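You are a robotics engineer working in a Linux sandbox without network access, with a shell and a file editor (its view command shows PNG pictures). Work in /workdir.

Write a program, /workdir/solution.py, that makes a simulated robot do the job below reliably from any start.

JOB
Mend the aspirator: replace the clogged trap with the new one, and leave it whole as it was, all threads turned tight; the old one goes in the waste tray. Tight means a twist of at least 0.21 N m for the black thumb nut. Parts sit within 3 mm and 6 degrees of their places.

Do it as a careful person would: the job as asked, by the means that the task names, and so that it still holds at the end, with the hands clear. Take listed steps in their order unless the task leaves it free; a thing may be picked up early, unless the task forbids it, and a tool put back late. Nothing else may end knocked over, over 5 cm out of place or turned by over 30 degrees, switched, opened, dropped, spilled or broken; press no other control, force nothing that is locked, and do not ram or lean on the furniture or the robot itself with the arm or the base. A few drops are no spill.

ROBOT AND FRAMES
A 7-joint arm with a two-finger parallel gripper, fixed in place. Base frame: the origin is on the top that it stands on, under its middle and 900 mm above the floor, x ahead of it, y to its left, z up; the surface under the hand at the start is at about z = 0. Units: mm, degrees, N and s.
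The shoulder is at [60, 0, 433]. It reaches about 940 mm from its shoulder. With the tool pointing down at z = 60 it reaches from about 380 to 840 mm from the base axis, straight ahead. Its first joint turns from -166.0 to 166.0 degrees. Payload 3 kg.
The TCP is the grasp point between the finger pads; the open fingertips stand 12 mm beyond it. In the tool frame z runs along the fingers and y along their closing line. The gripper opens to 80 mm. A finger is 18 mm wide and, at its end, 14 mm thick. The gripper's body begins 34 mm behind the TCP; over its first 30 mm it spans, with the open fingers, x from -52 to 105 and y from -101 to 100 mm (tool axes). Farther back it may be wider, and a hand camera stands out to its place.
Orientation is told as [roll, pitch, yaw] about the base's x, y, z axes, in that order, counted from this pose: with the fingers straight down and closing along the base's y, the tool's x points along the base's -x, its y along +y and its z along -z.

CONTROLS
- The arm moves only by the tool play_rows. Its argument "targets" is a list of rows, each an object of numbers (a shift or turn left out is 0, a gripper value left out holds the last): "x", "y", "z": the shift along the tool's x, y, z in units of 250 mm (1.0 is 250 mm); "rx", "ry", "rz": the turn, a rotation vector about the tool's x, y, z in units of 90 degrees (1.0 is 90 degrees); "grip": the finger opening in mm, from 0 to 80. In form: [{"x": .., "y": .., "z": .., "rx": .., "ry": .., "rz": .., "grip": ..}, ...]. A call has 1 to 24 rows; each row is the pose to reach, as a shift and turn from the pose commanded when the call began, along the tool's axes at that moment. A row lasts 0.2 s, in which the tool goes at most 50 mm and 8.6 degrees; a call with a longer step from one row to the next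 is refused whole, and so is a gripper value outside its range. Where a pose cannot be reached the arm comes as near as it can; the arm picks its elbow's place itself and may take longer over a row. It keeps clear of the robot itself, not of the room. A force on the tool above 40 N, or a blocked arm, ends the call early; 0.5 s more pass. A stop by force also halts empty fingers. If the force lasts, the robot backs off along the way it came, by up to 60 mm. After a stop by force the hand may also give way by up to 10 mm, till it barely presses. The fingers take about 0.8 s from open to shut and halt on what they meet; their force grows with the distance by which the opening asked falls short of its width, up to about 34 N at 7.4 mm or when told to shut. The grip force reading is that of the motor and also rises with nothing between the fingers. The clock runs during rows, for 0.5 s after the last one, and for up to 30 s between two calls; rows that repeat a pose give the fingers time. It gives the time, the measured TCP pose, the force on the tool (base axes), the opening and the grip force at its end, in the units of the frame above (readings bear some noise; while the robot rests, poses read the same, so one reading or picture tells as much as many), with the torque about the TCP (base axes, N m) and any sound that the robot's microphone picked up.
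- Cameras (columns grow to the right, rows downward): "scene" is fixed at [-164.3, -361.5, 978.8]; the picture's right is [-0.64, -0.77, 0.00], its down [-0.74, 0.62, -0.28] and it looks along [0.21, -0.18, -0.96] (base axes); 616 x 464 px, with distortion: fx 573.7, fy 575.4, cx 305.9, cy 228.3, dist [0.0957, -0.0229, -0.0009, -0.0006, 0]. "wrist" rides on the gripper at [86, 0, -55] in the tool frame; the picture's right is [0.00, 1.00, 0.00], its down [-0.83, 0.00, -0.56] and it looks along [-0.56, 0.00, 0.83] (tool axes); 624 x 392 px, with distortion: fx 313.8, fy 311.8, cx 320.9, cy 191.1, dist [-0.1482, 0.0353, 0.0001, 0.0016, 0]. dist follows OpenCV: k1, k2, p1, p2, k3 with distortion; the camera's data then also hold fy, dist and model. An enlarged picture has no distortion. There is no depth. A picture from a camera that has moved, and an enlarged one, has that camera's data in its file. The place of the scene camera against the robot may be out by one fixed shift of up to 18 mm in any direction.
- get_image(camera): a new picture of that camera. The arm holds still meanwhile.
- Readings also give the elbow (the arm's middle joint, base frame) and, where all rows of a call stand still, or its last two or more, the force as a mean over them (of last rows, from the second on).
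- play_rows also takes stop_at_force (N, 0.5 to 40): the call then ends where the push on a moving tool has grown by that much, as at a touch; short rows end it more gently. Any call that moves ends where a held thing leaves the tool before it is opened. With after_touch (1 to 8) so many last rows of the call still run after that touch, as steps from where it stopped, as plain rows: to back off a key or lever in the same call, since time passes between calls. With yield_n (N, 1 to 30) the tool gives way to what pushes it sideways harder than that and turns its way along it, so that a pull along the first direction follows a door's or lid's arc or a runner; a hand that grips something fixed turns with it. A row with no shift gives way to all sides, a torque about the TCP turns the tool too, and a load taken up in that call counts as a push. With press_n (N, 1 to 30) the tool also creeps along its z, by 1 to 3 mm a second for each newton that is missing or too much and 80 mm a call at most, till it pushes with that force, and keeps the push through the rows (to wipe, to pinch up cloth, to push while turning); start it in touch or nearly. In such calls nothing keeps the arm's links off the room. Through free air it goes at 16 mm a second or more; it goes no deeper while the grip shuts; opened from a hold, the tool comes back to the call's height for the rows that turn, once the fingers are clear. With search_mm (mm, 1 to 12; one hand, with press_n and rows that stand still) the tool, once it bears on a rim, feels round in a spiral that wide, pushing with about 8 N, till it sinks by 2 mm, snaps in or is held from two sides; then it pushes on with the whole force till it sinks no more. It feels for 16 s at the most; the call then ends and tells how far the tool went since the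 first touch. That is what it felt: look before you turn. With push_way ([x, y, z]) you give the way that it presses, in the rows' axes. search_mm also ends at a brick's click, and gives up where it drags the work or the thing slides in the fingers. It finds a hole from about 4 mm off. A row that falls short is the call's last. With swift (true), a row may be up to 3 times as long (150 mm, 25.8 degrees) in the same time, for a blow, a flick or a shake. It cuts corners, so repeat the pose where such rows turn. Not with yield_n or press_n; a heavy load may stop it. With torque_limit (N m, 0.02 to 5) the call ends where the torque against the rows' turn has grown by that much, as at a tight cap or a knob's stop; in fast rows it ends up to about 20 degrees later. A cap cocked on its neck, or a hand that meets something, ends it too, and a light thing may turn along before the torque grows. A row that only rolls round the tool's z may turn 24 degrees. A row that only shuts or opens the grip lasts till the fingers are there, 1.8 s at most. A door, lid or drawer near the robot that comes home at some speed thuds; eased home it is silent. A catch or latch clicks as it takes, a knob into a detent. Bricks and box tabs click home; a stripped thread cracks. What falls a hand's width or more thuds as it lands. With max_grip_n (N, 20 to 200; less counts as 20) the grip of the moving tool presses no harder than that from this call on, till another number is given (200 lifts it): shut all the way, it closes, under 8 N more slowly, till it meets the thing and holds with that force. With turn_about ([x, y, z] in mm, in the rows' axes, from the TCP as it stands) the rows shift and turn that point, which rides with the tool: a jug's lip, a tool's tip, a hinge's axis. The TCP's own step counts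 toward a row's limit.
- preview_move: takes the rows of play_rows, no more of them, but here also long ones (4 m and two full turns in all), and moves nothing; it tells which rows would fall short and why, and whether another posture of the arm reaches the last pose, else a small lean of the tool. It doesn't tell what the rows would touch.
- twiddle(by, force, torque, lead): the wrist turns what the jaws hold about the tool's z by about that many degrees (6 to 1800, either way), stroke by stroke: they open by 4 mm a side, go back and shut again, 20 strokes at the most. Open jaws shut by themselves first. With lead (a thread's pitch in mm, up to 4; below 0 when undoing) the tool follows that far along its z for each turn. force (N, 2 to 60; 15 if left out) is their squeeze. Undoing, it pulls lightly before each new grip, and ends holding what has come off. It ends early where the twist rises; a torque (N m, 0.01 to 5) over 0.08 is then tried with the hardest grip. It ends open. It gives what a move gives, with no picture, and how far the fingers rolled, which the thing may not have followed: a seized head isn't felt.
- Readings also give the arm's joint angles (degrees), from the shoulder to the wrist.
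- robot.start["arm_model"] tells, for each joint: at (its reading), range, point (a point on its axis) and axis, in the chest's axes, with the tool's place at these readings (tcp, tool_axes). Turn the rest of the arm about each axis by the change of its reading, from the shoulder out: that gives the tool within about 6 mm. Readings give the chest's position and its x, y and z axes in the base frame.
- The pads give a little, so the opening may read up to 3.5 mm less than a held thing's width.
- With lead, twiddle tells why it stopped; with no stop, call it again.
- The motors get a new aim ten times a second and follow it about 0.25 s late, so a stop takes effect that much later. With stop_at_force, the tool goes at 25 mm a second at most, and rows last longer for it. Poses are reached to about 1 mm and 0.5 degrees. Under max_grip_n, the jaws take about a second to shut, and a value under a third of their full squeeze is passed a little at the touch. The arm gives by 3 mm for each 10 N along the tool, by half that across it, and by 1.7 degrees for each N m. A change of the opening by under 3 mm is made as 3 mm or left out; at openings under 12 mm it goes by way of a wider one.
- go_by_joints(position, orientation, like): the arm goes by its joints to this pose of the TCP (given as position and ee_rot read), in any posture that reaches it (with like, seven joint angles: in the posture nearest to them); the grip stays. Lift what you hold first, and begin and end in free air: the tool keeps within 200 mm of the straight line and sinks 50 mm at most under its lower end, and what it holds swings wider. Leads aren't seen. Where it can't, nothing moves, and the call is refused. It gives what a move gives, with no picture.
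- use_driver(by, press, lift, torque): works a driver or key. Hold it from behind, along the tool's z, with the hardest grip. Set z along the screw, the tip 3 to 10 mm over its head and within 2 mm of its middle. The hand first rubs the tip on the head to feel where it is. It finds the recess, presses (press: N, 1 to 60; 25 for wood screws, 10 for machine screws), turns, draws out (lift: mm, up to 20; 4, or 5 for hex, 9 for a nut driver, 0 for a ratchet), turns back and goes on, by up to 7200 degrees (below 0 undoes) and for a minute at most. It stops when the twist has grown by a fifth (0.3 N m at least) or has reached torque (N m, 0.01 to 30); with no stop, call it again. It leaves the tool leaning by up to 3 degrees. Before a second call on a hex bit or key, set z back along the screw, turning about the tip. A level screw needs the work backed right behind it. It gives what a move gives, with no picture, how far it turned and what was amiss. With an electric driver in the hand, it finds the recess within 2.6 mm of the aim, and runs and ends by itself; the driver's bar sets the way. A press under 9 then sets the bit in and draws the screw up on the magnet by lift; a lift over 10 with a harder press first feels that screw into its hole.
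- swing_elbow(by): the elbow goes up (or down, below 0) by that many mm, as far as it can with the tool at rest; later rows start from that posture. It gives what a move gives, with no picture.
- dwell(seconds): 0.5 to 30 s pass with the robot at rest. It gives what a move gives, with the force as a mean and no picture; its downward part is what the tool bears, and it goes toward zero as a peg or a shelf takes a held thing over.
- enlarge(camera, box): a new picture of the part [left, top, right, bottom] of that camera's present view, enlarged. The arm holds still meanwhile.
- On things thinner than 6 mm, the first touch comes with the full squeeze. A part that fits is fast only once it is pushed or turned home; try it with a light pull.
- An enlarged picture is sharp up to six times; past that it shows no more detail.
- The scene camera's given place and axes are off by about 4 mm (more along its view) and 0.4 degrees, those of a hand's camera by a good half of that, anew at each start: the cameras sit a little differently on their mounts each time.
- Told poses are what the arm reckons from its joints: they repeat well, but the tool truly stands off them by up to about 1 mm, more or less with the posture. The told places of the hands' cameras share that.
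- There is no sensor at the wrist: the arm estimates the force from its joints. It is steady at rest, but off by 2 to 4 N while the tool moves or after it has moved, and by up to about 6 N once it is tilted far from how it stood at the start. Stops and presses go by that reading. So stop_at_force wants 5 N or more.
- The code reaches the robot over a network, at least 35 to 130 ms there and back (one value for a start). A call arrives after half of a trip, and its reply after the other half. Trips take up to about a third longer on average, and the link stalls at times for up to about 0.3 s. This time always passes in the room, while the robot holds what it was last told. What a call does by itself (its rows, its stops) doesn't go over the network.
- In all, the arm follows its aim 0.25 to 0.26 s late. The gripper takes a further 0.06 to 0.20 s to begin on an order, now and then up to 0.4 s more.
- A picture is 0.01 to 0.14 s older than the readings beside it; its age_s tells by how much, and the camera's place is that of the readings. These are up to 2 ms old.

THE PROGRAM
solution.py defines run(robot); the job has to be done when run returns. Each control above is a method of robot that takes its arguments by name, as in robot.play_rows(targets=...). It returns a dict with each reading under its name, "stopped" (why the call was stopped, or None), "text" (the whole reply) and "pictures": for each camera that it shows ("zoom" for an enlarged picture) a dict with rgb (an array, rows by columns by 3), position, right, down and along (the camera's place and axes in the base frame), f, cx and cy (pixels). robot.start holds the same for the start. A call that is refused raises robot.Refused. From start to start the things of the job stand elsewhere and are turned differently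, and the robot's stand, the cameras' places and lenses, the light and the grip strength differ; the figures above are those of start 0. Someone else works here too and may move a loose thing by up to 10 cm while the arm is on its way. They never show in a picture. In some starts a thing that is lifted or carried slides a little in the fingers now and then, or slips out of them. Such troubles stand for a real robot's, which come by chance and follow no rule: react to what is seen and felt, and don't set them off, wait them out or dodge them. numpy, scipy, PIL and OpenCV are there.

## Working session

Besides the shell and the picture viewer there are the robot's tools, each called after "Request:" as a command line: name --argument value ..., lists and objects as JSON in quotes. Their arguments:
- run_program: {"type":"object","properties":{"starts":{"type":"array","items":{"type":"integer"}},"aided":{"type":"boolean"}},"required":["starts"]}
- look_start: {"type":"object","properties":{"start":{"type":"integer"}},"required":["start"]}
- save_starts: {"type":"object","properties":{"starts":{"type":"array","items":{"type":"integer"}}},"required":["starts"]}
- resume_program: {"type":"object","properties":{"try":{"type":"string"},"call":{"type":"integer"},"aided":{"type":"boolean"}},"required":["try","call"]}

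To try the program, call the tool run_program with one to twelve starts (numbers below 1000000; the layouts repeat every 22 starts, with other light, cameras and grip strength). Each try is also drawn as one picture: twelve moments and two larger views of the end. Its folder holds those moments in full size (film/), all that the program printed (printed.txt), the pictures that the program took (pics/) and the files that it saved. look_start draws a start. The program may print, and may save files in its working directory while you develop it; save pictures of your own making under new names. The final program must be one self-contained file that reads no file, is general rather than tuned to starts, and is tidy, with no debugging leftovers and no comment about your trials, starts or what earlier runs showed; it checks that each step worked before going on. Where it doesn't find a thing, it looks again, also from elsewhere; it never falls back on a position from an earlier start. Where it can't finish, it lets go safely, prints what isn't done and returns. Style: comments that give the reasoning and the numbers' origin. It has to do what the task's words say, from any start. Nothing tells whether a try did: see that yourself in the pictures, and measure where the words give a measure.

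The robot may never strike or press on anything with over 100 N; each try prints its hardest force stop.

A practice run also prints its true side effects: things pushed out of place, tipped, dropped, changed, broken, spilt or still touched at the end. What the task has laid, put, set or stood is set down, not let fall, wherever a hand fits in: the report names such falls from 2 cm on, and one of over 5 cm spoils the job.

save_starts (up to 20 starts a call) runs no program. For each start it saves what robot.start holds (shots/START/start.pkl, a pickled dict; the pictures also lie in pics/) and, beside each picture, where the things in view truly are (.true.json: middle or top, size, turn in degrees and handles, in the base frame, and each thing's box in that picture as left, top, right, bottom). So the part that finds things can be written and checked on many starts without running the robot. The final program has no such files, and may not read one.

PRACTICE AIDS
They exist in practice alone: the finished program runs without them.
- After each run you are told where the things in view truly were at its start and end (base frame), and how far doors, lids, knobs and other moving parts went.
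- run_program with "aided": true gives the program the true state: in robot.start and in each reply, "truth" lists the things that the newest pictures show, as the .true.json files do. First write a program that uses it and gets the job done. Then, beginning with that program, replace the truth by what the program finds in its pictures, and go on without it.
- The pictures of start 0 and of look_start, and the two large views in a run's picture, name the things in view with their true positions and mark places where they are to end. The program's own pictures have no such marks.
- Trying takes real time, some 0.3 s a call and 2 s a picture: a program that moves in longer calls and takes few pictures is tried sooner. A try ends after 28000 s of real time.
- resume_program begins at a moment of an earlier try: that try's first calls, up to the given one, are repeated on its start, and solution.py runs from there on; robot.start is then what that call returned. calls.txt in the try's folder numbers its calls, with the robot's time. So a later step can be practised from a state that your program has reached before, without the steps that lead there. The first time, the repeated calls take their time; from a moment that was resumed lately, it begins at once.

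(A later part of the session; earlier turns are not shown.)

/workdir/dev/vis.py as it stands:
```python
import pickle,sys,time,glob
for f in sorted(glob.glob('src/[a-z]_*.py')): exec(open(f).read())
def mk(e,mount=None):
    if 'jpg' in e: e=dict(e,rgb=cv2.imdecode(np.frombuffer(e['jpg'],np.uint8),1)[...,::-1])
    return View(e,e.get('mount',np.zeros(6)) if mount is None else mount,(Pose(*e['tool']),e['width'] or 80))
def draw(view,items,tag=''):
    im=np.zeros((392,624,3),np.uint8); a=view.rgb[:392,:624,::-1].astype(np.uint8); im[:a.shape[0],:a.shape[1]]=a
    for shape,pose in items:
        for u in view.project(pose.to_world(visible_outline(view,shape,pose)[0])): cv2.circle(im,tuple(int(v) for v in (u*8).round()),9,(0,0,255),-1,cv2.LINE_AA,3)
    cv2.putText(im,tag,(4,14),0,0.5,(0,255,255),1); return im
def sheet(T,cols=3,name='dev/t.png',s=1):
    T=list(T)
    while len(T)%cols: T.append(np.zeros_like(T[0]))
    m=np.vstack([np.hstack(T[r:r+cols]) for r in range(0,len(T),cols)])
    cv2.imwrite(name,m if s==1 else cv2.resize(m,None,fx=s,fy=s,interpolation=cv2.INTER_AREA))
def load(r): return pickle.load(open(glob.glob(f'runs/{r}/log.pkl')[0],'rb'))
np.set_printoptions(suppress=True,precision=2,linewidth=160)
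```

```bash
cd /workdir; cat dev/sumup.py; grep -n "park" runs/016_start48/trace.txt | tail -60 | head -40 | cut -c1-260
```

```text
# sumup.py RUN : anomalies and tightening of every start of a run
import re,sys,glob,numpy as np
for d in sorted(glob.glob(f'runs/{sys.argv[1]}_start*'),key=lambda s:int(s.split('start')[1])):
    L=open(d+'/trace.txt').read().split('\n'); out=[]; tight=[]; tw=[]; off=[]; closed=False; best={}
    for i,l in enumerate(L):
        m=re.match(r'  fit (\d+) (\S+) (\S+) q (\S+) board (\[.*?\]) d (\[.*?\]) tilt (\S+)',l)
        if m:
            k=(int(m[1]),m[2],m[3]); q=float(m[4])
            if 'glance' in m[2] or 'scan' in m[2]: k+=(i,)
            if k not in best or q>best[k][0]+0.1: best[k]=(q,eval(m[5]),eval(m[6]),float(m[7]))
            continue
        if 'limit' in l or 'left' in l or 'blocked' in l or 'short' in l or 'felt' in l or 'thud' in l or 'crack' in l: out.append('   '+l[:230])
        if 'straighten' in l and 'straighten/' not in l: out.append('   '+l[:60])
        m=re.search(r' T (\S+) w (\S+)',l)
        if m and 'tighten/' in l:
            if 'twist' in l: (tw if closed else off).append(float(m[1]))
            elif l.split()[1].endswith('tighten/grip'):
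                if closed:
                    t=np.array(tw)-np.mean(off[1:]); tight.append('%d:%.2f/%.2f'%(len(t),t[-3:].mean(),t.max())); tw=[];off=[]
                closed=not closed
    for k,(q,b,dd,t) in best.items():
        if 'calibrate' in k[1] or 'find_' in k[1] or 'scan' in k[1]: continue
        if k[2]=='DOME' and abs(dd[2]+3.2)<1 and q>0.6: continue
        if q<0.58 or np.linalg.norm(dd)>(3.5 if 'see' in k[1] or 'glance' in k[1] else 2.2): out.append(f'   fit {k[:3]} q{q} at {np.round(b).tolist()} d {dd} tilt {t}')
    print(d[5:],'tight',' '.join(tight))
    if '-q' not in sys.argv: print('\n'.join(out[:12])) if out else None
295:  fit 63 park/measure_hold BAFFLE q 0.72 board [-139.5, -0.72, 178.8] d [-0.0, -0.22, 0.65] tilt 0.3 hand [0.12, 0.13, 28.6]
296:  fit 63 park/measure_hold BAFFLE q 0.80 board [-139.17, -0.76, 179.11] d [-0.3, -0.08, 0.34] tilt 1.4 hand [-0.19, 0.26, 28.3]
297:444.7 park/go/travel/move [-139.6, -1.0, 207.2] [0.2, 0.0, -177.0] F [-0.2, -1.5, -1.8] T 0.11 w 25.1 q [1, 125]  
298:  fit 64 park/glance NUT q 0.58 board [-207.83, 4.64, 8.0] d [-3.44, 1.65, 0.0] tilt 0.0 hand [62.12, -29.36, 199.1]
299:  fit 64 park/glance NUT q 0.73 board [-141.05, -69.24, 8.0] d [-1.09, 0.51, 0.0] tilt 0.0 hand [-32.39, -60.76, 198.99]
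300:  fit 64 park/glance BAR q 0.96 board [-180.83, 49.81, 8.0] d [-0.3, 0.28, 0.0] tilt 0.0 hand [60.87, 23.24, 199.28]
301:  fit 64 park/glance DOME q 0.85 board [-210.56, -68.73, 8.0] d [-0.04, 1.08, 0.0] tilt 0.0 hand [28.35, -94.56, 198.87]
302:  fit 64 park/glance TRAP q 0.89 board [-56.64, 128.61, 8.0] d [-0.45, 0.97, 0.0] tilt 0.0 hand [-8.39, 152.99, 199.74]
303:451.4 park/set_down/go/travel/move [-139.4, -0.4, 64.5] [0.2, 0.0, -177.0] F [0.8, -0.9, 1.2] T 0.11 w 25.1 q [0, 120]  
304:  fit 65 park/set_down/measure_hold BAFFLE q 0.80 board [-139.54, -0.45, 36.68] d [0.0, -0.29, -0.78] tilt 0.3 hand [0.12, -0.16, 27.82]
305:  fit 65 park/set_down/measure_hold BAFFLE q 0.87 board [-138.86, -0.7, 36.78] d [-0.72, -0.17, -0.88] tilt 1.7 hand [-0.6, -0.04, 27.72]
306:453.6 park/set_down/move [-140.0, -0.6, 51.8] [0.2, 0.0, -177.1] F [-0.4, -1.2, 1.2] T 0.1 w 25.1 q [0, 119] stopped in row 6: the force on the tool changed by as much as was asked; the commanded pose now lies on the ro 
308:  fit 66 park/measure_hold BAFFLE q 0.71 board [-139.55, -1.02, 179.13] d [0.0, 0.02, 0.15] tilt 0.3 hand [0.12, -0.15, 27.97]
309:  fit 66 park/measure_hold BAFFLE q 0.80 board [-139.01, -1.16, 179.27] d [-0.54, 0.16, 0.01] tilt 1.5 hand [-0.43, -0.0, 27.83]
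310:457.3 park/go/travel/move [-139.5, -1.0, 207.0] [0.2, 0.0, -177.0] F [1.1, -0.8, 0.3] T -0.06 w 25.1 q [2, 125]  
311:  fit 67 park/glance NUT q 0.57 board [-207.71, 4.43, 8.0] d [-3.31, 1.43, 0.0] tilt 0.0 hand [62.01, -29.58, 198.9]
312:  fit 67 park/glance NUT q 0.73 board [-140.83, -69.53, 8.0] d [-0.87, 0.22, 0.0] tilt 0.0 hand [-32.62, -61.0, 198.79]
313:  fit 67 park/glance BAR q 0.96 board [-180.66, 49.78, 8.0] d [-0.24, 0.12, 0.0] tilt 0.0 hand [60.81, 23.21, 199.08]
314:  fit 67 park/glance DOME q 0.86 board [-210.46, -68.91, 8.0] d [-0.04, 0.87, 0.0] tilt 0.0 hand [28.28, -94.77, 198.67]
315:  fit 67 park/glance TRAP q 0.89 board [-56.41, 128.6, 8.0] d [-0.21, 0.96, 0.0] tilt 0.0 hand [-8.49, 153.01, 199.54]
316:464.0 park/set_down/go/travel/move [-139.8, -1.0, 64.2] [0.2, 0.0, -177.0] F [0.6, -1.1, 0.5] T 0.14 w 25.1 q [1, 120]  
317:  fit 68 park/set_down/measure_hold BAFFLE q 0.77 board [-139.71, -0.66, 35.94] d [-0.0, 0.41, 0.3] tilt 0.3 hand [0.12, 0.27, 28.26]
318:  fit 68 park/set_down/measure_hold BAFFLE q 0.85 board [-139.04, -0.99, 36.03] d [-0.74, 0.46, 0.2] tilt 1.8 hand [-0.63, 0.31, 28.17]
319:466.3 park/set_down/move [-140.3, -0.8, 51.7] [0.2, 0.0, -177.0] F [1.2, -1.0, 1.0] T 0.0 w 25.1 q [1, 119] stopped in row 7: the force on the tool changed by as much as was asked; the commanded pose now lies on the ro 
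321:  fit 69 park/measure_hold BAFFLE q 0.73 board [-139.48, -1.1, 178.4] d [0.0, -0.55, 0.44] tilt 0.3 hand [0.12, -0.28, 28.7]
322:  fit 69 park/measure_hold BAFFLE q 0.81 board [-139.19, -1.11, 178.92] d [-0.26, -0.42, -0.09] tilt 1.6 hand [-0.15, -0.15, 28.18]
323:470.0 park/go/travel/move [-139.4, -1.0, 206.9] [0.2, 0.0, -177.0] F [0.6, -0.3, -1.5] T -0.02 w 25.1 q [3, 125]  
324:  fit 70 park/glance NUT q 0.57 board [-207.89, 4.54, 8.0] d [-3.5, 1.54, 0.0] tilt 0.0 hand [62.33, -29.57, 198.8]
325:  fit 70 park/glance NUT q 0.72 board [-141.05, -69.34, 8.0] d [-1.09, 0.4, 0.0] tilt 0.0 hand [-32.24, -60.94, 198.69]
326:  fit 70 park/glance BAR q 0.95 board [-180.86, 49.73, 8.0] d [-0.38, 0.26, 0.0] tilt 0.0 hand [61.06, 23.07, 198.98]
327:  fit 70 park/glance DOME q 0.86 board [-210.62, -68.78, 8.0] d [-0.11, 1.07, 0.0] tilt 0.0 hand [28.59, -94.72, 198.57]
328:  fit 70 park/glance TRAP q 0.89 board [-56.65, 128.51, 8.0] d [-0.45, 0.87, 0.0] tilt 0.0 hand [-8.23, 152.81, 199.43]
329:476.7 park/set_down/go/travel/move [-139.1, -0.7, 64.7] [0.2, 0.0, -177.0] F [-0.2, -1.9, 0.2] T 0.14 w 25.1 q [1, 120]  
330:  fit 71 park/set_down/measure_hold BAFFLE q 0.79 board [-139.28, -0.78, 36.06] d [-0.0, -0.02, -0.06] tilt 0.3 hand [0.12, -0.3, 28.64]
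331:  fit 71 park/set_down/measure_hold BAFFLE q 0.87 board [-139.15, -0.78, 36.86] d [-0.11, 0.05, -0.86] tilt 1.8 hand [0.01, -0.24, 27.84]
332:478.8 park/set_down/move [-139.4, -0.9, 51.9] [0.2, 0.0, -177.0] F [-0.1, -1.3, 0.2] T 0.02 w 25.1 q [1, 119] stopped in row 6: the force on the tool changed by as much as was asked; the commanded pose now lies on the ro 
334:  fit 72 park/measure_hold BAFFLE q 0.73 board [-138.81, -0.37, 178.95] d [0.0, 0.5, -0.39] tilt 0.3 hand [0.12, 0.2, 28.25]
335:  fit 72 park/measure_hold BAFFLE q 0.79 board [-138.24, -0.56, 179.02] d [-0.58, 0.62, -0.46] tilt 1.5 hand [-0.47, 0.31, 28.18]
336:482.5 park/go/travel/move [-139.8, -1.3, 206.7] [0.2, 0.0, -177.0] F [0.6, -0.9, -1.2] T -0.05 w 25.1 q [6, 125]  
337:  fit 73 park/glance NUT q 0.57 board [-207.83, 4.3, 8.0] d [-3.44, 1.31, 0.0] tilt 0.0 hand [61.94, -29.36, 198.6]
```

```bash
cd /workdir; cat dev/show.py; ls runs/016_start49 runs/016_start49/pics | tail -20; grep -n "trap_in_tray" runs/016_start49/trace.txt | head -8 | cut -c1-260
```

```text
# show.py RUN cols scale idx... (idx may be RUN:idx)
exec(open('dev/vis.py').read())
T=[];C={}
for a in sys.argv[4:]:
    r,i=a.split(':') if ':' in a else (sys.argv[1],a)
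    if r not in C: C[r]=load(r)
    e=C[r][int(i)]; best={}
    for f in e['fits']:
        if f[0] not in best or f[3]>best[f[0]][3]: best[f[0]]=f
    T.append(draw(mk(e),[(globals()[f[0]],Pose(f[1],f[2])) for f in best.values() if f[0]],f"{a} {e['tag'][-40:]} "+' '.join('%.2f'%f[3] for f in best.values())))
sheet(T,int(sys.argv[2]),s=float(sys.argv[3]))
486_wrist.json
486_wrist.png
490_zoom.json
490_zoom.png
491_wrist.json
491_wrist.png
494_zoom.json
494_zoom.png
501_zoom.json
501_zoom.png
509_zoom.json
509_zoom.png
511_zoom.json
511_zoom.png
514_zoom.json
514_zoom.png
520_zoom.json
520_zoom.png
521_wrist.json
521_wrist.png
281:440.2 dispose/trap_in_tray/over_tray/go/travel/move [210.1, 81.1, 200.1] [-0.1, 3.3, 62.3] F [0.1, -0.3, -1.5] T -0.28 w 29.9 q [-32, 167]  
282:  fit 57 dispose/trap_in_tray/over_tray/see TRAY q 0.90 board [225.35, 49.57, 7.05] d [0.34, 0.25, -0.26] tilt 0.0 hand [13.95, 24.74, 194.13]
285:443.1 dispose/trap_in_tray/over_tray/go/travel/move [209.9, 81.0, 200.0] [0.0, 3.4, 62.3] F [0.0, -0.3, -1.5] T -0.27 w 39.8 q [-32, 167]  
286:  fit 58 dispose/trap_in_tray/over_tray/see TRAY q 0.91 board [225.35, 49.66, 7.0] d [-0.01, 0.09, -0.05] tilt 0.0 hand [13.71, 24.14, 194.15]
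311:473.1 dispose/trap_in_tray/over_tray/go/travel/move [209.3, 76.7, 199.5] [0.0, 3.4, 63.5] F [-0.4, 0.2, -2.1] T -0.2 w 29.9 q [-37, 167]  
312:  fit 64 dispose/trap_in_tray/over_tray/see TRAY q 0.92 board [225.25, 49.86, 7.11] d [0.56, 0.76, -0.0] tilt 0.0 hand [12.28, 20.22, 193.45]
315:476.0 dispose/trap_in_tray/over_tray/go/travel/move [209.7, 82.2, 199.5] [0.0, 3.4, 62.6] F [-0.3, 0.5, -1.6] T -0.21 w 40.0 q [-37, 167]  
316:  fit 65 dispose/trap_in_tray/over_tray/see TRAY q 0.91 board [225.24, 49.82, 7.12] d [-0.02, -0.04, 0.01] tilt 0.0 hand [14.1, 25.18, 193.55]
```

```bash
cd /workdir; grep -n "glance" runs/016_start48/trace.txt | head -40 | cut -c1-200; python3 dev/show.py 016_start48 2 1 58 64
```

```text
84:  fit 26 park/glance TRAP q 0.87 board [-56.53, 128.67, 8.0] d [-0.33, 1.03, 0.0] tilt 0.0 hand [-50.14, 138.79, 186.27]
157:  fit 39 park/glance NUT q 0.64 board [-130.99, 0.33, 8.0] d [-0.87, 0.04, 0.0] tilt 0.0 hand [5.84, 71.17, 184.76]
158:  fit 39 park/glance TRAP q 0.87 board [-56.48, 128.27, 8.0] d [-0.28, 0.63, 0.0] tilt 0.0 hand [-41.14, 211.57, 184.68]
186:  fit 43 park/glance NUT q 0.73 board [-131.14, 0.57, 8.0] d [-1.02, 0.27, 0.0] tilt 0.0 hand [-16.68, 66.74, 185.07]
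187:  fit 43 park/glance NUT q 0.77 board [-140.66, -69.17, 8.0] d [-0.7, 0.57, 0.0] tilt 0.0 hand [-81.83, 93.38, 185.67]
188:  fit 43 park/glance TRAP q 0.00 board [-59.2, 124.64, 8.0] d [-3.0, -3.0, 0.0] tilt 0.0 hand [126.74, 66.99, 184.07]
189:  fit 43 park/glance/scan TRAP q 0.04 board [-160.63, 90.38, 8.0] d [-1.43, -1.26, 0.0] tilt 0.0 hand [46.34, -3.71, 184.26]
212:  fit 47 park/glance NUT q 0.00 board [-133.12, -2.71, 8.0] d [-3.0, -3.0, 0.0] tilt 0.0 hand [100.44, -20.47, 191.67]
213:  fit 47 park/glance/scan NUT q 0.60 board [-204.4, 3.0, 8.0] d [-1.28, -0.3, 0.0] tilt 0.0 hand [41.7, -61.24, 191.36]
214:  fit 47 park/glance/scan NUT q 0.06 board [-171.71, -83.7, 8.0] d [1.41, -1.99, 0.0] tilt 0.0 hand [26.35, 30.13, 191.81]
215:  fit 47 park/glance NUT q 0.56 board [-139.61, -69.62, 8.0] d [0.35, 0.13, 0.0] tilt 0.0 hand [61.18, 34.1, 191.89]
216:  fit 47 park/glance BAR q 0.68 board [-179.64, 49.53, 8.0] d [0.05, -0.89, 0.0] tilt 0.0 hand [86.49, -89.02, 191.29]
217:  fit 48 park/glance NUT q 0.61 board [-204.59, 3.0, 8.0] d [-0.2, 0.0, 0.0] tilt 0.0 hand [41.53, -61.34, 191.35]
218:  fit 48 park/glance NUT q 0.58 board [-139.7, -69.55, 8.0] d [0.26, 0.2, 0.0] tilt 0.0 hand [61.14, 34.0, 191.89]
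219:  fit 48 park/glance BAR q 0.66 board [-179.83, 49.58, 8.0] d [0.0, -0.7, 0.0] tilt 0.0 hand [86.36, -89.15, 191.29]
246:  fit 52 park/glance NUT q 0.56 board [-207.8, 4.53, 8.0] d [-3.41, 1.53, 0.0] tilt 0.0 hand [61.19, -29.39, 198.5]
247:  fit 52 park/glance NUT q 0.70 board [-141.08, -69.39, 8.0] d [-1.12, 0.36, 0.0] tilt 0.0 hand [-33.23, -61.01, 198.39]
248:  fit 52 park/glance BAR q 0.94 board [-180.64, 49.78, 8.0] d [-0.23, 0.1, 0.0] tilt 0.0 hand [59.75, 23.37, 198.68]
249:  fit 52 park/glance DOME q 0.84 board [-210.64, -68.77, 8.0] d [-0.12, 1.08, 0.0] tilt 0.0 hand [27.66, -94.63, 198.27]
250:  fit 52 park/glance TRAP q 0.88 board [-56.49, 128.36, 8.0] d [-0.29, 0.72, 0.0] tilt 0.0 hand [-9.81, 152.79, 199.13]
259:  fit 55 park/glance NUT q 0.59 board [-207.89, 4.57, 8.0] d [-3.49, 1.57, 0.0] tilt 0.0 hand [61.43, -29.39, 199.0]
260:  fit 55 park/glance NUT q 0.71 board [-140.97, -69.35, 8.0] d [-1.01, 0.39, 0.0] tilt 0.0 hand [-33.22, -60.76, 198.89]
261:  fit 55 park/glance BAR q 0.96 board [-180.76, 49.79, 8.0] d [-0.28, 0.21, 0.0] tilt 0.0 hand [60.1, 23.32, 199.18]
262:  fit 55 park/glance DOME q 0.85 board [-210.58, -68.76, 8.0] d [-0.06, 1.06, 0.0] tilt 0.0 hand [27.65, -94.53, 198.77]
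263:  fit 55 park/glance TRAP q 0.88 board [-56.62, 128.53, 8.0] d [-0.43, 0.89, 0.0] tilt 0.0 hand [-9.15, 152.99, 199.64]
272:  fit 58 park/glance NUT q 0.56 board [-207.69, 4.59, 8.0] d [-3.29, 1.59, 0.0] tilt 0.0 hand [61.37, -29.47, 198.3]
273:  fit 58 park/glance NUT q 0.72 board [-140.91, -69.16, 8.0] d [-0.95, 0.58, 0.0] tilt 0.0 hand [-33.07, -60.76, 198.19]
274:  fit 58 park/glance BAR q 0.97 board [-180.67, 49.83, 8.0] d [-0.2, 0.15, 0.0] tilt 0.0 hand [60.15, 23.21, 198.48]
275:  fit 58 park/glance DOME q 0.86 board [-210.46, -68.61, 8.0] d [0.12, 1.13, 0.0] tilt 0.0 hand [27.73, -94.53, 198.07]
276:  fit 58 park/glance TRAP q 0.88 board [-56.62, 128.51, 8.0] d [-0.42, 0.87, 0.0] tilt 0.0 hand [-9.05, 152.79, 198.93]
285:  fit 61 park/glance NUT q 0.59 board [-207.71, 4.56, 8.0] d [-3.32, 1.57, 0.0] tilt 0.0 hand [61.59, -29.7, 199.2]
286:  fit 61 park/glance NUT q 0.75 board [-140.9, -69.36, 8.0] d [-0.94, 0.39, 0.0] tilt 0.0 hand [-32.96, -61.12, 199.09]
287:  fit 61 park/glance BAR q 0.95 board [-180.72, 49.73, 8.0] d [-0.31, 0.15, 0.0] tilt 0.0 hand [60.36, 22.91, 199.38]
288:  fit 61 park/glance DOME q 0.85 board [-210.5, -68.79, 8.0] d [-0.01, 1.0, 0.0] tilt 0.0 hand [27.89, -94.9, 198.97]
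289:  fit 61 park/glance TRAP q 0.88 board [-56.6, 128.54, 8.0] d [-0.4, 0.9, 0.0] tilt 0.0 hand [-8.84, 152.63, 199.83]
298:  fit 64 park/glance NUT q 0.58 board [-207.83, 4.64, 8.0] d [-3.44, 1.65, 0.0] tilt 0.0 hand [62.12, -29.36, 199.1]
299:  fit 64 park/glance NUT q 0.73 board [-141.05, -69.24, 8.0] d [-1.09, 0.51, 0.0] tilt 0.0 hand [-32.39, -60.76, 198.99]
300:  fit 64 park/glance BAR q 0.96 board [-180.83, 49.81, 8.0] d [-0.3, 0.28, 0.0] tilt 0.0 hand [60.87, 23.24, 199.28]
301:  fit 64 park/glance DOME q 0.85 board [-210.56, -68.73, 8.0] d [-0.04, 1.08, 0.0] tilt 0.0 hand [28.35, -94.56, 198.87]
302:  fit 64 park/glance TRAP q 0.89 board [-56.64, 128.61, 8.0] d [-0.45, 0.97, 0.0] tilt 0.0 hand [-8.39, 152.99, 199.74]
```

View /workdir/runs/016_start49/pics/521_wrist.png

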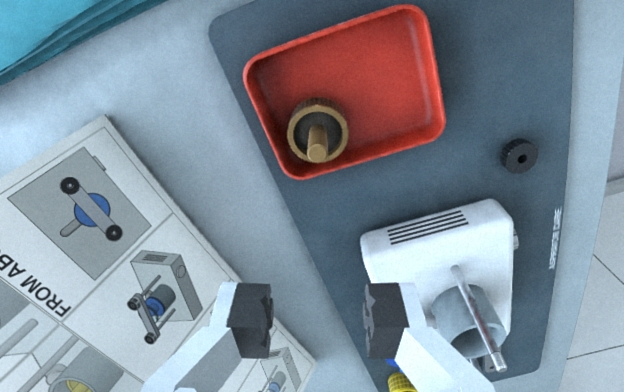

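```bash
cd /workdir; python3 dev/show.py 016_start48 2 1 47 64; cat dev/vis.py
```

```text
import pickle,sys,time,glob
for f in sorted(glob.glob('src/[a-z]_*.py')): exec(open(f).read())
def mk(e,mount=None):
    if 'jpg' in e: e=dict(e,rgb=cv2.imdecode(np.frombuffer(e['jpg'],np.uint8),1)[...,::-1])
    return View(e,e.get('mount',np.zeros(6)) if mount is None else mount,(Pose(*e['tool']),e['width'] or 80))
def draw(view,items,tag=''):
    im=np.zeros((392,624,3),np.uint8); a=view.rgb[:392,:624,::-1].astype(np.uint8); im[:a.shape[0],:a.shape[1]]=a
    for shape,pose in items:
        for u in view.project(pose.to_world(visible_outline(view,shape,pose)[0])): cv2.circle(im,tuple(int(v) for v in (u*8).round()),9,(0,0,255),-1,cv2.LINE_AA,3)
    cv2.putText(im,tag,(4,14),0,0.5,(0,255,255),1); return im
def sheet(T,cols=3,name='dev/t.png',s=1):
    T=list(T)
    while len(T)%cols: T.append(np.zeros_like(T[0]))
    m=np.vstack([np.hstack(T[r:r+cols]) for r in range(0,len(T),cols)])
    cv2.imwrite(name,m if s==1 else cv2.resize(m,None,fx=s,fy=s,interpolation=cv2.INTER_AREA))
def load(r): return pickle.load(open(glob.glob(f'runs/{r}/log.pkl')[0],'rb'))
np.set_printoptions(suppress=True,precision=2,linewidth=160)
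```

View /workdir/dev/t.png

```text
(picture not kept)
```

```bash
cd /workdir; python3 dev/sumup.py 016 | cut -c1-220
```

```text
016_start46 tight 36:0.19/0.23 12:0.37/0.55 26:0.35/0.57 5:0.19/0.45
   621.2 take/locate/go/travel/straighten [-130.5, -40.0, 270.9
   1025.9 dispose/trap_in_tray/over_tray/go/travel/straighten [
   fit (15, 'take/locate/see_in_stack', 'NUT') q0.61 at [-54.0, 0.0, 141.0] d [-0.16, 0.01, -4.63] tilt 0.0
   fit (28, 'take/locate/see_in_stack', 'NUT') q0.65 at [54.0, 0.0, 141.0] d [0.5, 0.16, -4.02] tilt 0.0
   fit (41, 'take/locate/see_in_stack', 'BAR') q0.67 at [-1.0, 0.0, 132.0] d [-1.02, 0.18, -3.67] tilt 0.0
   fit (45, 'take/locate/see_in_stack', 'DOME') q0.86 at [0.0, 0.0, 103.0] d [0.13, 0.21, -4.71] tilt 0.0
   fit (47, 'park/glance', 'NUT') q0.55 at [-130.0, -40.0, 8.0] d [0.76, -0.12, 0.0] tilt 0.0
   fit (49, 'take/locate/see_in_stack', 'BAFFLE') q0.89 at [0.0, -1.0, 91.0] d [0.18, -1.16, -4.42] tilt 0.0
   fit (51, 'park/glance', 'NUT') q0.0 at [-133.0, -43.0, 8.0] d [-3.0, -3.0, 0.0] tilt 0.0
   fit (53, 'dispose/take/locate/see_in_stack', 'TRAP') q0.86 at [1.0, 0.0, 55.0] d [0.55, 0.11, -3.88] tilt 0.0
   fit (55, 'dispose/over_tray/see', 'TRAY') q0.73 at [225.0, 51.0, 7.0] d [-0.97, 3.62, -0.61] tilt 0.0
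016_start47 tight 36:0.20/0.32 11:0.38/0.42 28:0.55/0.73 4:0.39/0.63
   263.7 park/go/travel/straighten [129.7, -80.3, 274.0] [-0.1,
   1015.7 dispose/trap_in_tray/over_tray/go/travel/straighten [
   fit (15, 'take/locate/see_in_stack', 'NUT') q0.65 at [-54.0, 0.0, 141.0] d [-0.13, 0.06, -4.6] tilt 0.0
   fit (26, 'park/glance', 'TRAP') q0.0 at [-254.0, 70.0, 8.0] d [-3.0, -3.0, 0.0] tilt 0.0
   fit (28, 'take/locate/see_in_stack', 'NUT') q0.69 at [54.0, 0.0, 141.0] d [-0.03, 0.02, -4.16] tilt 0.0
   fit (41, 'take/locate/see_in_stack', 'BAR') q0.71 at [-1.0, 0.0, 132.0] d [-0.95, 0.2, -3.55] tilt 0.0
   fit (43, 'park/glance', 'NUT') q0.55 at [-130.0, 0.0, 8.0] d [-0.71, -0.1, 0.0] tilt 0.0
   fit (45, 'take/locate/see_in_stack', 'DOME') q0.87 at [-0.0, -0.0, 103.0] d [-0.14, -0.0, -4.32] tilt 0.0
   fit (47, 'park/glance', 'TRAP') q0.55 at [-252.0, 74.0, 8.0] d [-0.58, 1.09, 0.0] tilt 0.0
   fit (49, 'take/locate/see_in_stack', 'BAFFLE') q0.91 at [-0.0, -0.0, 91.0] d [-0.22, -0.26, -4.53] tilt 0.0
   fit (77, 'fit_in/see_in_stack', 'BAR') q0.68 at [-2.0, 0.0, 129.0] d [-1.88, 0.17, -3.26] tilt 0.0
016_start48 tight 
   270.8 park/go/travel/straighten [-139.6, -70.0, 274.2] [-0.1
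   fit (15, 'take/locate/see_in_stack', 'NUT') q0.63 at [-54.0, -0.0, 141.0] d [0.06, -0.29, -4.44] tilt 0.0
   fit (28, 'take/locate/see_in_stack', 'NUT') q0.67 at [54.0, -0.0, 141.0] d [-0.13, -0.03, -4.25] tilt 0.0
   fit (43, 'park/glance', 'TRAP') q0.0 at [-59.0, 125.0, 8.0] d [-3.0, -3.0, 0.0] tilt 0.0
   fit (44, 'park/set_down/measure_hold', 'BAR') q0.88 at [-180.0, 50.0, 33.0] d [-0.11, -0.42, 2.87] tilt 0.4
   fit (45, 'take/locate/see_in_stack', 'DOME') q0.85 at [0.0, -0.0, 103.0] d [0.08, -0.2, -4.42] tilt 0.0
   fit (47, 'park/glance', 'NUT') q0.0 at [-133.0, -3.0, 8.0] d [-3.0, -3.0, 0.0] tilt 0.0
   fit (47, 'park/glance', 'NUT') q0.56 at [-140.0, -70.0, 8.0] d [0.35, 0.13, 0.0] tilt 0.0
   fit (50, 'take/locate/see_in_stack', 'BAFFLE') q0.9 at [-0.0, 0.0, 91.0] d [-0.15, 0.06, -4.49] tilt 0.0
   fit (52, 'park/glance', 'NUT') q0.56 at [-208.0, 5.0, 8.0] d [-3.41, 1.53, 0.0] tilt 0.0
   fit (55, 'park/glance', 'NUT') q0.59 at [-208.0, 5.0, 8.0] d [-3.49, 1.57, 0.0] tilt 0.0
   fit (58, 'park/glance', 'NUT') q0.56 at [-208.0, 5.0, 8.0] d [-3.29, 1.59, 0.0] tilt 0.0
016_start49 tight 
   264.6 park/go/travel/straighten [130.6, -79.9, 273.4] [0.0, 
   fit (15, 'take/locate/see_in_stack', 'NUT') q0.63 at [-54.0, 0.0, 142.0] d [0.01, 0.02, -3.66] tilt 0.0
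   fit (26, 'park/glance', 'TRAP') q0.14 at [-221.0, 91.0, 8.0] d [-0.0, 3.0, 0.0] tilt 0.0
   fit (28, 'take/locate/see_in_stack', 'NUT') q0.64 at [54.0, 0.0, 141.0] d [-0.15, 0.09, -4.06] tilt 0.0
   fit (41, 'take/locate/see_in_stack', 'BAR') q0.66 at [-1.0, -0.0, 132.0] d [-1.19, -0.1, -3.47] tilt 0.0
   fit (43, 'park/glance', 'NUT') q0.57 at [-130.0, -1.0, 8.0] d [0.19, -0.34, 0.0] tilt 0.0
   fit (45, 'take/locate/see_in_stack', 'DOME') q0.74 at [-0.0, -0.0, 103.0] d [-0.36, -0.32, -4.5] tilt 0.0
   fit (47, 'park/glance', 'NUT') q0.53 at [-130.0, -1.0, 8.0] d [0.57, -0.68, 0.0] tilt 0.0
   fit (49, 'take/locate/see_in_stack', 'BAFFLE') q0.86 at [-0.0, -0.0, 91.0] d [-0.24, -0.24, -4.53] tilt 0.0
   fit (51, 'park/glance', 'TRAP') q0.54 at [-221.0, 89.0, 8.0] d [0.03, 1.34, 0.0] tilt 0.0
   fit (53, 'dispose/take/locate/see_in_stack', 'TRAP') q0.79 at [0.0, -0.0, 55.0] d [0.3, -0.4, -3.86] tilt 0.0
016_start50 tight 23:0.39/0.49 7:0.35/0.59 10:0.33/0.43
   257.0 park/go/travel/straighten [-129.5, -60.2, 274.2] [0.0,
   638.4 screw_on/lower_onto/go/travel/straighten [-54.0, 0.5, 
   fit (15, 'take/locate/see_in_stack', 'NUT') q0.69 at [-54.0, 0.0, 141.0] d [-0.17, 0.07, -4.13] tilt 0.0
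   fit (28, 'take/locate/see_in_stack', 'NUT') q0.58 at [53.0, 0.0, 142.0] d [-0.52, 0.27, -3.81] tilt 0.0
   fit (45, 'take/locate/see_in_stack', 'DOME') q0.83 at [0.0, 0.0, 103.0] d [0.07, 0.1, -4.3] tilt 0.0
   fit (47, 'park/glance', 'NUT') q0.43 at [-132.0, -60.0, 8.0] d [-0.43, 0.05, 0.0] tilt 0.0
   fit (49, 'take/locate/see_in_stack', 'BAFFLE') q0.89 at [0.0, -0.0, 91.0] d [0.07, -0.03, -4.35] tilt 0.0
   fit (51, 'park/glance', 'NUT') q0.39 at [-131.0, -59.0, 8.0] d [0.57, 0.78, 0.0] tilt 0.0
   fit (53, 'dispose/take/locate/see_in_stack', 'TRAP') q0.87 at [-1.0, -0.0, 55.0] d [-0.53, -0.15, -3.89] tilt 0.0
   fit (54, 'dispose/measure_hold', 'TRAP') q0.88 at [-0.0, 0.0, 100.0] d [0.32, -0.02, 8.24] tilt 0.3
   fit (88, 'screw_on/follow_nut/see_in_stack', 'NUT') q0.17 at [-55.0, -1.0, 146.0] d [-1.03, -0.75, 3.74] tilt 0.0
   fit (89, 'screw_on/follow_nut/see_in_stack', 'NUT') q0.25 at [-43.0, 6.0, 142.0] d [10.73, 6.44, -6.45] tilt 15.0
016_start51 tight 25:0.46/0.47 23:0.46/0.49 3:0.34/0.48
   466.5 take/locate/go/travel/straighten [190.0, -88.8, 270.8]
   709.9 take/locate/go/travel/straighten [130.0, -79.4, 270.6]
   945.4 dispose/trap_in_tray/over_tray/go/travel/straighten [2
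   fit (15, 'take/locate/see_in_stack', 'NUT') q0.66 at [-54.0, -0.0, 141.0] d [-0.04, -0.25, -4.13] tilt 0.0
   fit (28, 'take/locate/see_in_stack', 'NUT') q0.65 at [54.0, -0.0, 141.0] d [0.23, -0.03, -4.33] tilt 0.0
   fit (45, 'take/locate/see_in_stack', 'DOME') q0.82 at [-0.0, 0.0, 103.0] d [-0.13, 0.11, -4.54] tilt 0.0
   fit (47, 'park/glance', 'NUT') q0.41 at [-129.0, -20.0, 8.0] d [1.07, -0.3, 0.0] tilt 0.0
   fit (49, 'take/locate/see_in_stack', 'BAFFLE') q0.89 at [-0.0, -0.0, 91.0] d [-0.08, -0.22, -4.82] tilt 0.0
   fit (53, 'dispose/take/locate/see_in_stack', 'TRAP') q0.83 at [1.0, 0.0, 55.0] d [0.68, 0.02, -3.81] tilt 0.0
   fit (72, 'fit_in/see_in_stack', 'DOME') q0.86 at [-1.0, -0.0, 99.0] d [-1.2, -0.49, -4.54] tilt 0.0
016_start52 tight 36:0.29/0.36 22:0.14/0.48 22:0.42/0.59 7:0.25/0.46
   600.5 take/locate/go/travel/straighten [-131.2, -0.2, 270.9]
   995.7 dispose/trap_in_tray/over_tray/go/travel/straighten [2
   fit (15, 'take/locate/see_in_stack', 'NUT') q0.68 at [-54.0, -0.0, 141.0] d [0.13, -0.12, -4.44] tilt 0.0
   fit (26, 'park/glance', 'TRAP') q0.0 at [-230.0, 85.0, 8.0] d [-3.0, -3.0, 0.0] tilt 0.0
   fit (28, 'take/locate/see_in_stack', 'NUT') q0.65 at [54.0, 0.0, 141.0] d [0.03, 0.06, -4.33] tilt 0.0
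   fit (41, 'take/locate/see_in_stack', 'BAR') q0.71 at [-1.0, 0.0, 132.0] d [-1.03, 0.29, -3.93] tilt 0.0
   fit (45, 'take/locate/see_in_stack', 'DOME') q0.83 at [0.0, 0.0, 103.0] d [0.01, 0.04, -4.77] tilt 0.0
   fit (49, 'take/locate/see_in_stack', 'BAFFLE') q0.89 at [-0.0, 0.0, 91.0] d [-0.3, 0.08, -4.67] tilt 0.0
   fit (51, 'park/glance', 'TRAP') q0.44 at [-226.0, 89.0, 8.0] d [1.0, 0.83, 0.0] tilt 0.0
   fit (53, 'dispose/take/locate/see_in_stack', 'TRAP') q0.83 at [1.0, -0.0, 55.0] d [0.68, -0.17, -3.95] tilt 0.0
   fit (72, 'fit_in/see_in_stack', 'DOME') q0.82 at [-1.0, -0.0, 100.0] d [-1.08, -0.39, -4.42] tilt 0.0
016_start53 tight 27:0.35/0.42 28:0.65/0.70 5:0.32/0.58
   747.1 take/locate/go/travel/straighten [129.3, -80.4, 271.1]
   1008.5 dispose/trap_in_tray/over_tray/go/travel/straighten [
   fit (15, 'take/locate/see_in_stack', 'NUT') q0.68 at [-54.0, 0.0, 141.0] d [0.05, 0.1, -4.52] tilt 0.0
   fit (26, 'park/glance', 'TRAP') q0.12 at [-222.0, 69.0, 8.0] d [0.16, -6.31, 0.0] tilt 0.0
   fit (28, 'take/locate/see_in_stack', 'NUT') q0.67 at [54.0, -0.0, 141.0] d [0.19, -0.04, -4.23] tilt 0.0
   fit (41, 'take/locate/see_in_stack', 'BAR') q0.61 at [-1.0, 0.0, 132.0] d [-1.17, 0.14, -3.72] tilt 0.0
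   fit (45, 'take/locate/see_in_stack', 'DOME') q0.8 at [0.0, -0.0, 103.0] d [0.07, -0.09, -4.33] tilt 0.0
   fit (47, 'park/glance', 'NUT') q0.57 at [-129.0, -10.0, 8.0] d [0.36, -0.38, 0.0] tilt 0.0
   fit (49, 'take/locate/see_in_stack', 'BAFFLE') q0.86 at [-0.0, -0.0, 91.0] d [-0.24, -0.37, -4.49] tilt 0.0
   fit (51, 'park/glance', 'TRAP') q0.55 at [-223.0, 76.0, 8.0] d [-0.31, 1.35, 0.0] tilt 0.0
   fit (53, 'dispose/take/locate/see_in_stack', 'TRAP') q0.81 at [0.0, -0.0, 55.0] d [0.42, -0.29, -4.05] tilt 0.0
   fit (72, 'fit_in/see_in_stack', 'DOME') q0.79 at [-0.0, 0.0, 100.0] d [-0.44, 0.12, -4.23] tilt 0.0
016_start54 tight 10:0.44/0.57 16:0.56/0.69 3:0.19/0.40
   154.1 park/go/travel/straighten [130.4, -9.8, 274.4] [0.1, 0
   429.0 dispose/over_tray/go/travel/rise/move [-0.7, -0.4, 240.9] [-0.2, 0.0, -85.7] F [-1.7, 1.6, 0.9] T -0.06 w 0.0 q [-1, 137] stopped in row 2: the held thing left the tool; the commanded pose is now the measured on
   589.4 fit_in/lower_onto/park/go/travel/straighten [-160.8, 6
   633.5 fit_in/lower_onto/go/travel/straighten [-0.1, 0.1, 287
   673.8 fit_in/lower_onto/go/travel/rise/move [-149.9, -10.3, 148.4] [-0.1, 0.0, 63.6] F [-1.6, 0.4, -0.9] T 0.1 w 5.8 q [12, 162] stopped in row 3: the held thing left the tool; the commanded pose is now the measured o
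   804.6 screw_on/lower_onto/go/travel/straighten [-54.4, 0.0, 
   fit (15, 'take/locate/see_in_stack', 'NUT') q0.75 at [-54.0, -0.0, 141.0] d [-0.43, -0.08, -4.28] tilt 0.0
   fit (28, 'take/locate/see_in_stack', 'NUT') q0.67 at [54.0, -0.0, 142.0] d [-0.44, -0.17, -3.77] tilt 0.0
   fit (41, 'take/locate/see_in_stack', 'BAR') q0.64 at [0.0, 0.0, 131.0] d [0.13, 0.17, -4.41] tilt 0.0
   fit (45, 'take/locate/see_in_stack', 'DOME') q0.84 at [-0.0, 0.0, 103.0] d [-0.03, 0.3, -4.57] tilt 0.0
   fit (49, 'take/locate/see_in_stack', 'BAFFLE') q0.85 at [-0.0, -0.0, 91.0] d [-0.01, -0.11, -4.55] tilt 0.0
   fit (51, 'park/glance', 'NUT') q0.39 at [-130.0, -70.0, 8.0] d [0.53, 0.83, 0.0] tilt 0.0
016_start58 tight 36:0.08/0.21 19:0.34/0.38 33:0.38/0.46 4:0.27/0.57
   33.2 find_kit/search_for/go/travel/straighten [-170.4, -20.1
   283.2 park/go/travel/straighten [-130.4, -69.4, 274.5] [-0.2
   fit (15, 'take/locate/see_in_stack', 'NUT') q0.69 at [-54.0, 0.0, 141.0] d [0.07, 0.09, -4.71] tilt 0.0
   fit (28, 'take/locate/see_in_stack', 'NUT') q0.57 at [54.0, 0.0, 141.0] d [0.07, 0.45, -4.45] tilt 0.0
   fit (42, 'take/locate/see_in_stack', 'BAR') q0.66 at [1.0, 1.0, 131.0] d [1.02, 0.52, -4.32] tilt 0.0
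   fit (46, 'take/locate/see_in_stack', 'DOME') q0.81 at [0.0, 0.0, 103.0] d [0.03, 0.38, -4.74] tilt 0.0
   fit (48, 'park/glance', 'TRAP') q0.13 at [-204.0, 102.0, 8.0] d [1.43, -1.59, 0.0] tilt 0.0
   fit (50, 'take/locate/see_in_stack', 'BAFFLE') q0.88 at [-0.0, 0.0, 91.0] d [-0.07, 0.01, -4.89] tilt 0.0
   fit (54, 'dispose/take/locate/see_in_stack', 'TRAP') q0.83 at [-1.0, 0.0, 55.0] d [-0.76, 0.37, -4.13] tilt 0.0
   fit (77, 'fit_in/lower_onto/measure_hold', 'BAR') q0.67 at [2.0, -0.0, 166.0] d [-2.17, 0.18, 1.36] tilt 0.9
016_start60 tight 36:0.03/0.30 1:0.45/0.45 13:0.47/0.54 1:0.40/0.40
   425.8 take/locate/go/travel/straighten [-190.3, 108.2, 270.8
   fit (15, 'take/locate/see_in_stack', 'NUT') q0.73 at [-54.0, -0.0, 141.0] d [-0.38, -0.2, -4.09] tilt 0.0
   fit (28, 'take/locate/see_in_stack', 'NUT') q0.66 at [53.0, 0.0, 142.0] d [-0.52, 0.33, -3.91] tilt 0.0
   fit (41, 'take/locate/see_in_stack', 'BAR') q0.67 at [1.0, 0.0, 132.0] d [1.1, 0.13, -3.7] tilt 0.0
   fit (45, 'take/locate/see_in_stack', 'DOME') q0.88 at [-1.0, 1.0, 103.0] d [-0.63, 0.77, -4.23] tilt 0.0
   fit (49, 'take/locate/see_in_stack', 'BAFFLE') q0.86 at [0.0, 0.0, 91.0] d [0.44, 0.48, -4.33] tilt 0.0
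   fit (51, 'park/glance', 'NUT') q0.0 at [127.0, -22.0, 8.0] d [-3.0, -3.0, 0.0] tilt 0.0
   fit (51, 'park/glance', 'DOME') q0.0 at [128.0, 58.0, 8.0] d [-3.0, -3.0, 0.0] tilt 0.0
   fit (53, 'dispose/take/locate/see_in_stack', 'TRAP') q0.84 at [0.0, 0.0, 55.0] d [0.08, 0.17, -4.45] tilt 0.0
   fit (100, 'screw_on/follow_nut/see_in_stack', 'NUT') q0.12 at [54.0, -0.0, 146.0] d [-0.25, -0.28, 2.61] tilt 0.0
   fit (101, 'screw_on/follow_nut/see_in_stack', 'NUT') q0.27 at [55.0, 8.0, 133.0] d [0.61, 7.52, -15.38] tilt 13.5
016_start66 tight 6:0.43/0.54 11:0.23/0.56 7:0.39/0.52
   374.5 park/go/travel/straighten [-139.7, 60.5, 287.1] [-0.1,
   fit (15, 'take/locate/see_in_stack', 'NUT') q0.71 at [-54.0, 0.0, 142.0] d [-0.47, 0.5, -3.44] tilt 0.0
   fit (28, 'take/locate/see_in_stack', 'NUT') q0.63 at [54.0, 0.0, 141.0] d [-0.34, 0.1, -4.19] tilt 0.0
   fit (41, 'take/locate/see_in_stack', 'BAR') q0.69 at [-0.0, 0.0, 131.0] d [-0.13, 0.14, -4.25] tilt 0.0
   fit (43, 'park/glance', 'NUT') q0.35 at [-130.0, -70.0, 8.0] d [0.75, -0.33, 0.0] tilt 0.0
   fit (49, 'take/locate/see_in_stack', 'BAFFLE') q0.9 at [0.0, 0.0, 91.0] d [0.14, 0.11, -4.12] tilt 0.0
   fit (53, 'dispose/take/locate/see_in_stack', 'TRAP') q0.85 at [0.0, 0.0, 55.0] d [0.21, 0.17, -3.82] tilt 0.0
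   fit (72, 'fit_in/see_in_stack', 'DOME') q0.84 at [1.0, 1.0, 99.0] d [1.27, 0.89, -4.7] tilt 0.0
   fit (94, 'screw_on/lower_onto/measure_hold', 'NUT') q0.77 at [-131.0, -70.0, 25.0] d [0.0, 0.2, 3.7] tilt 0.3
```

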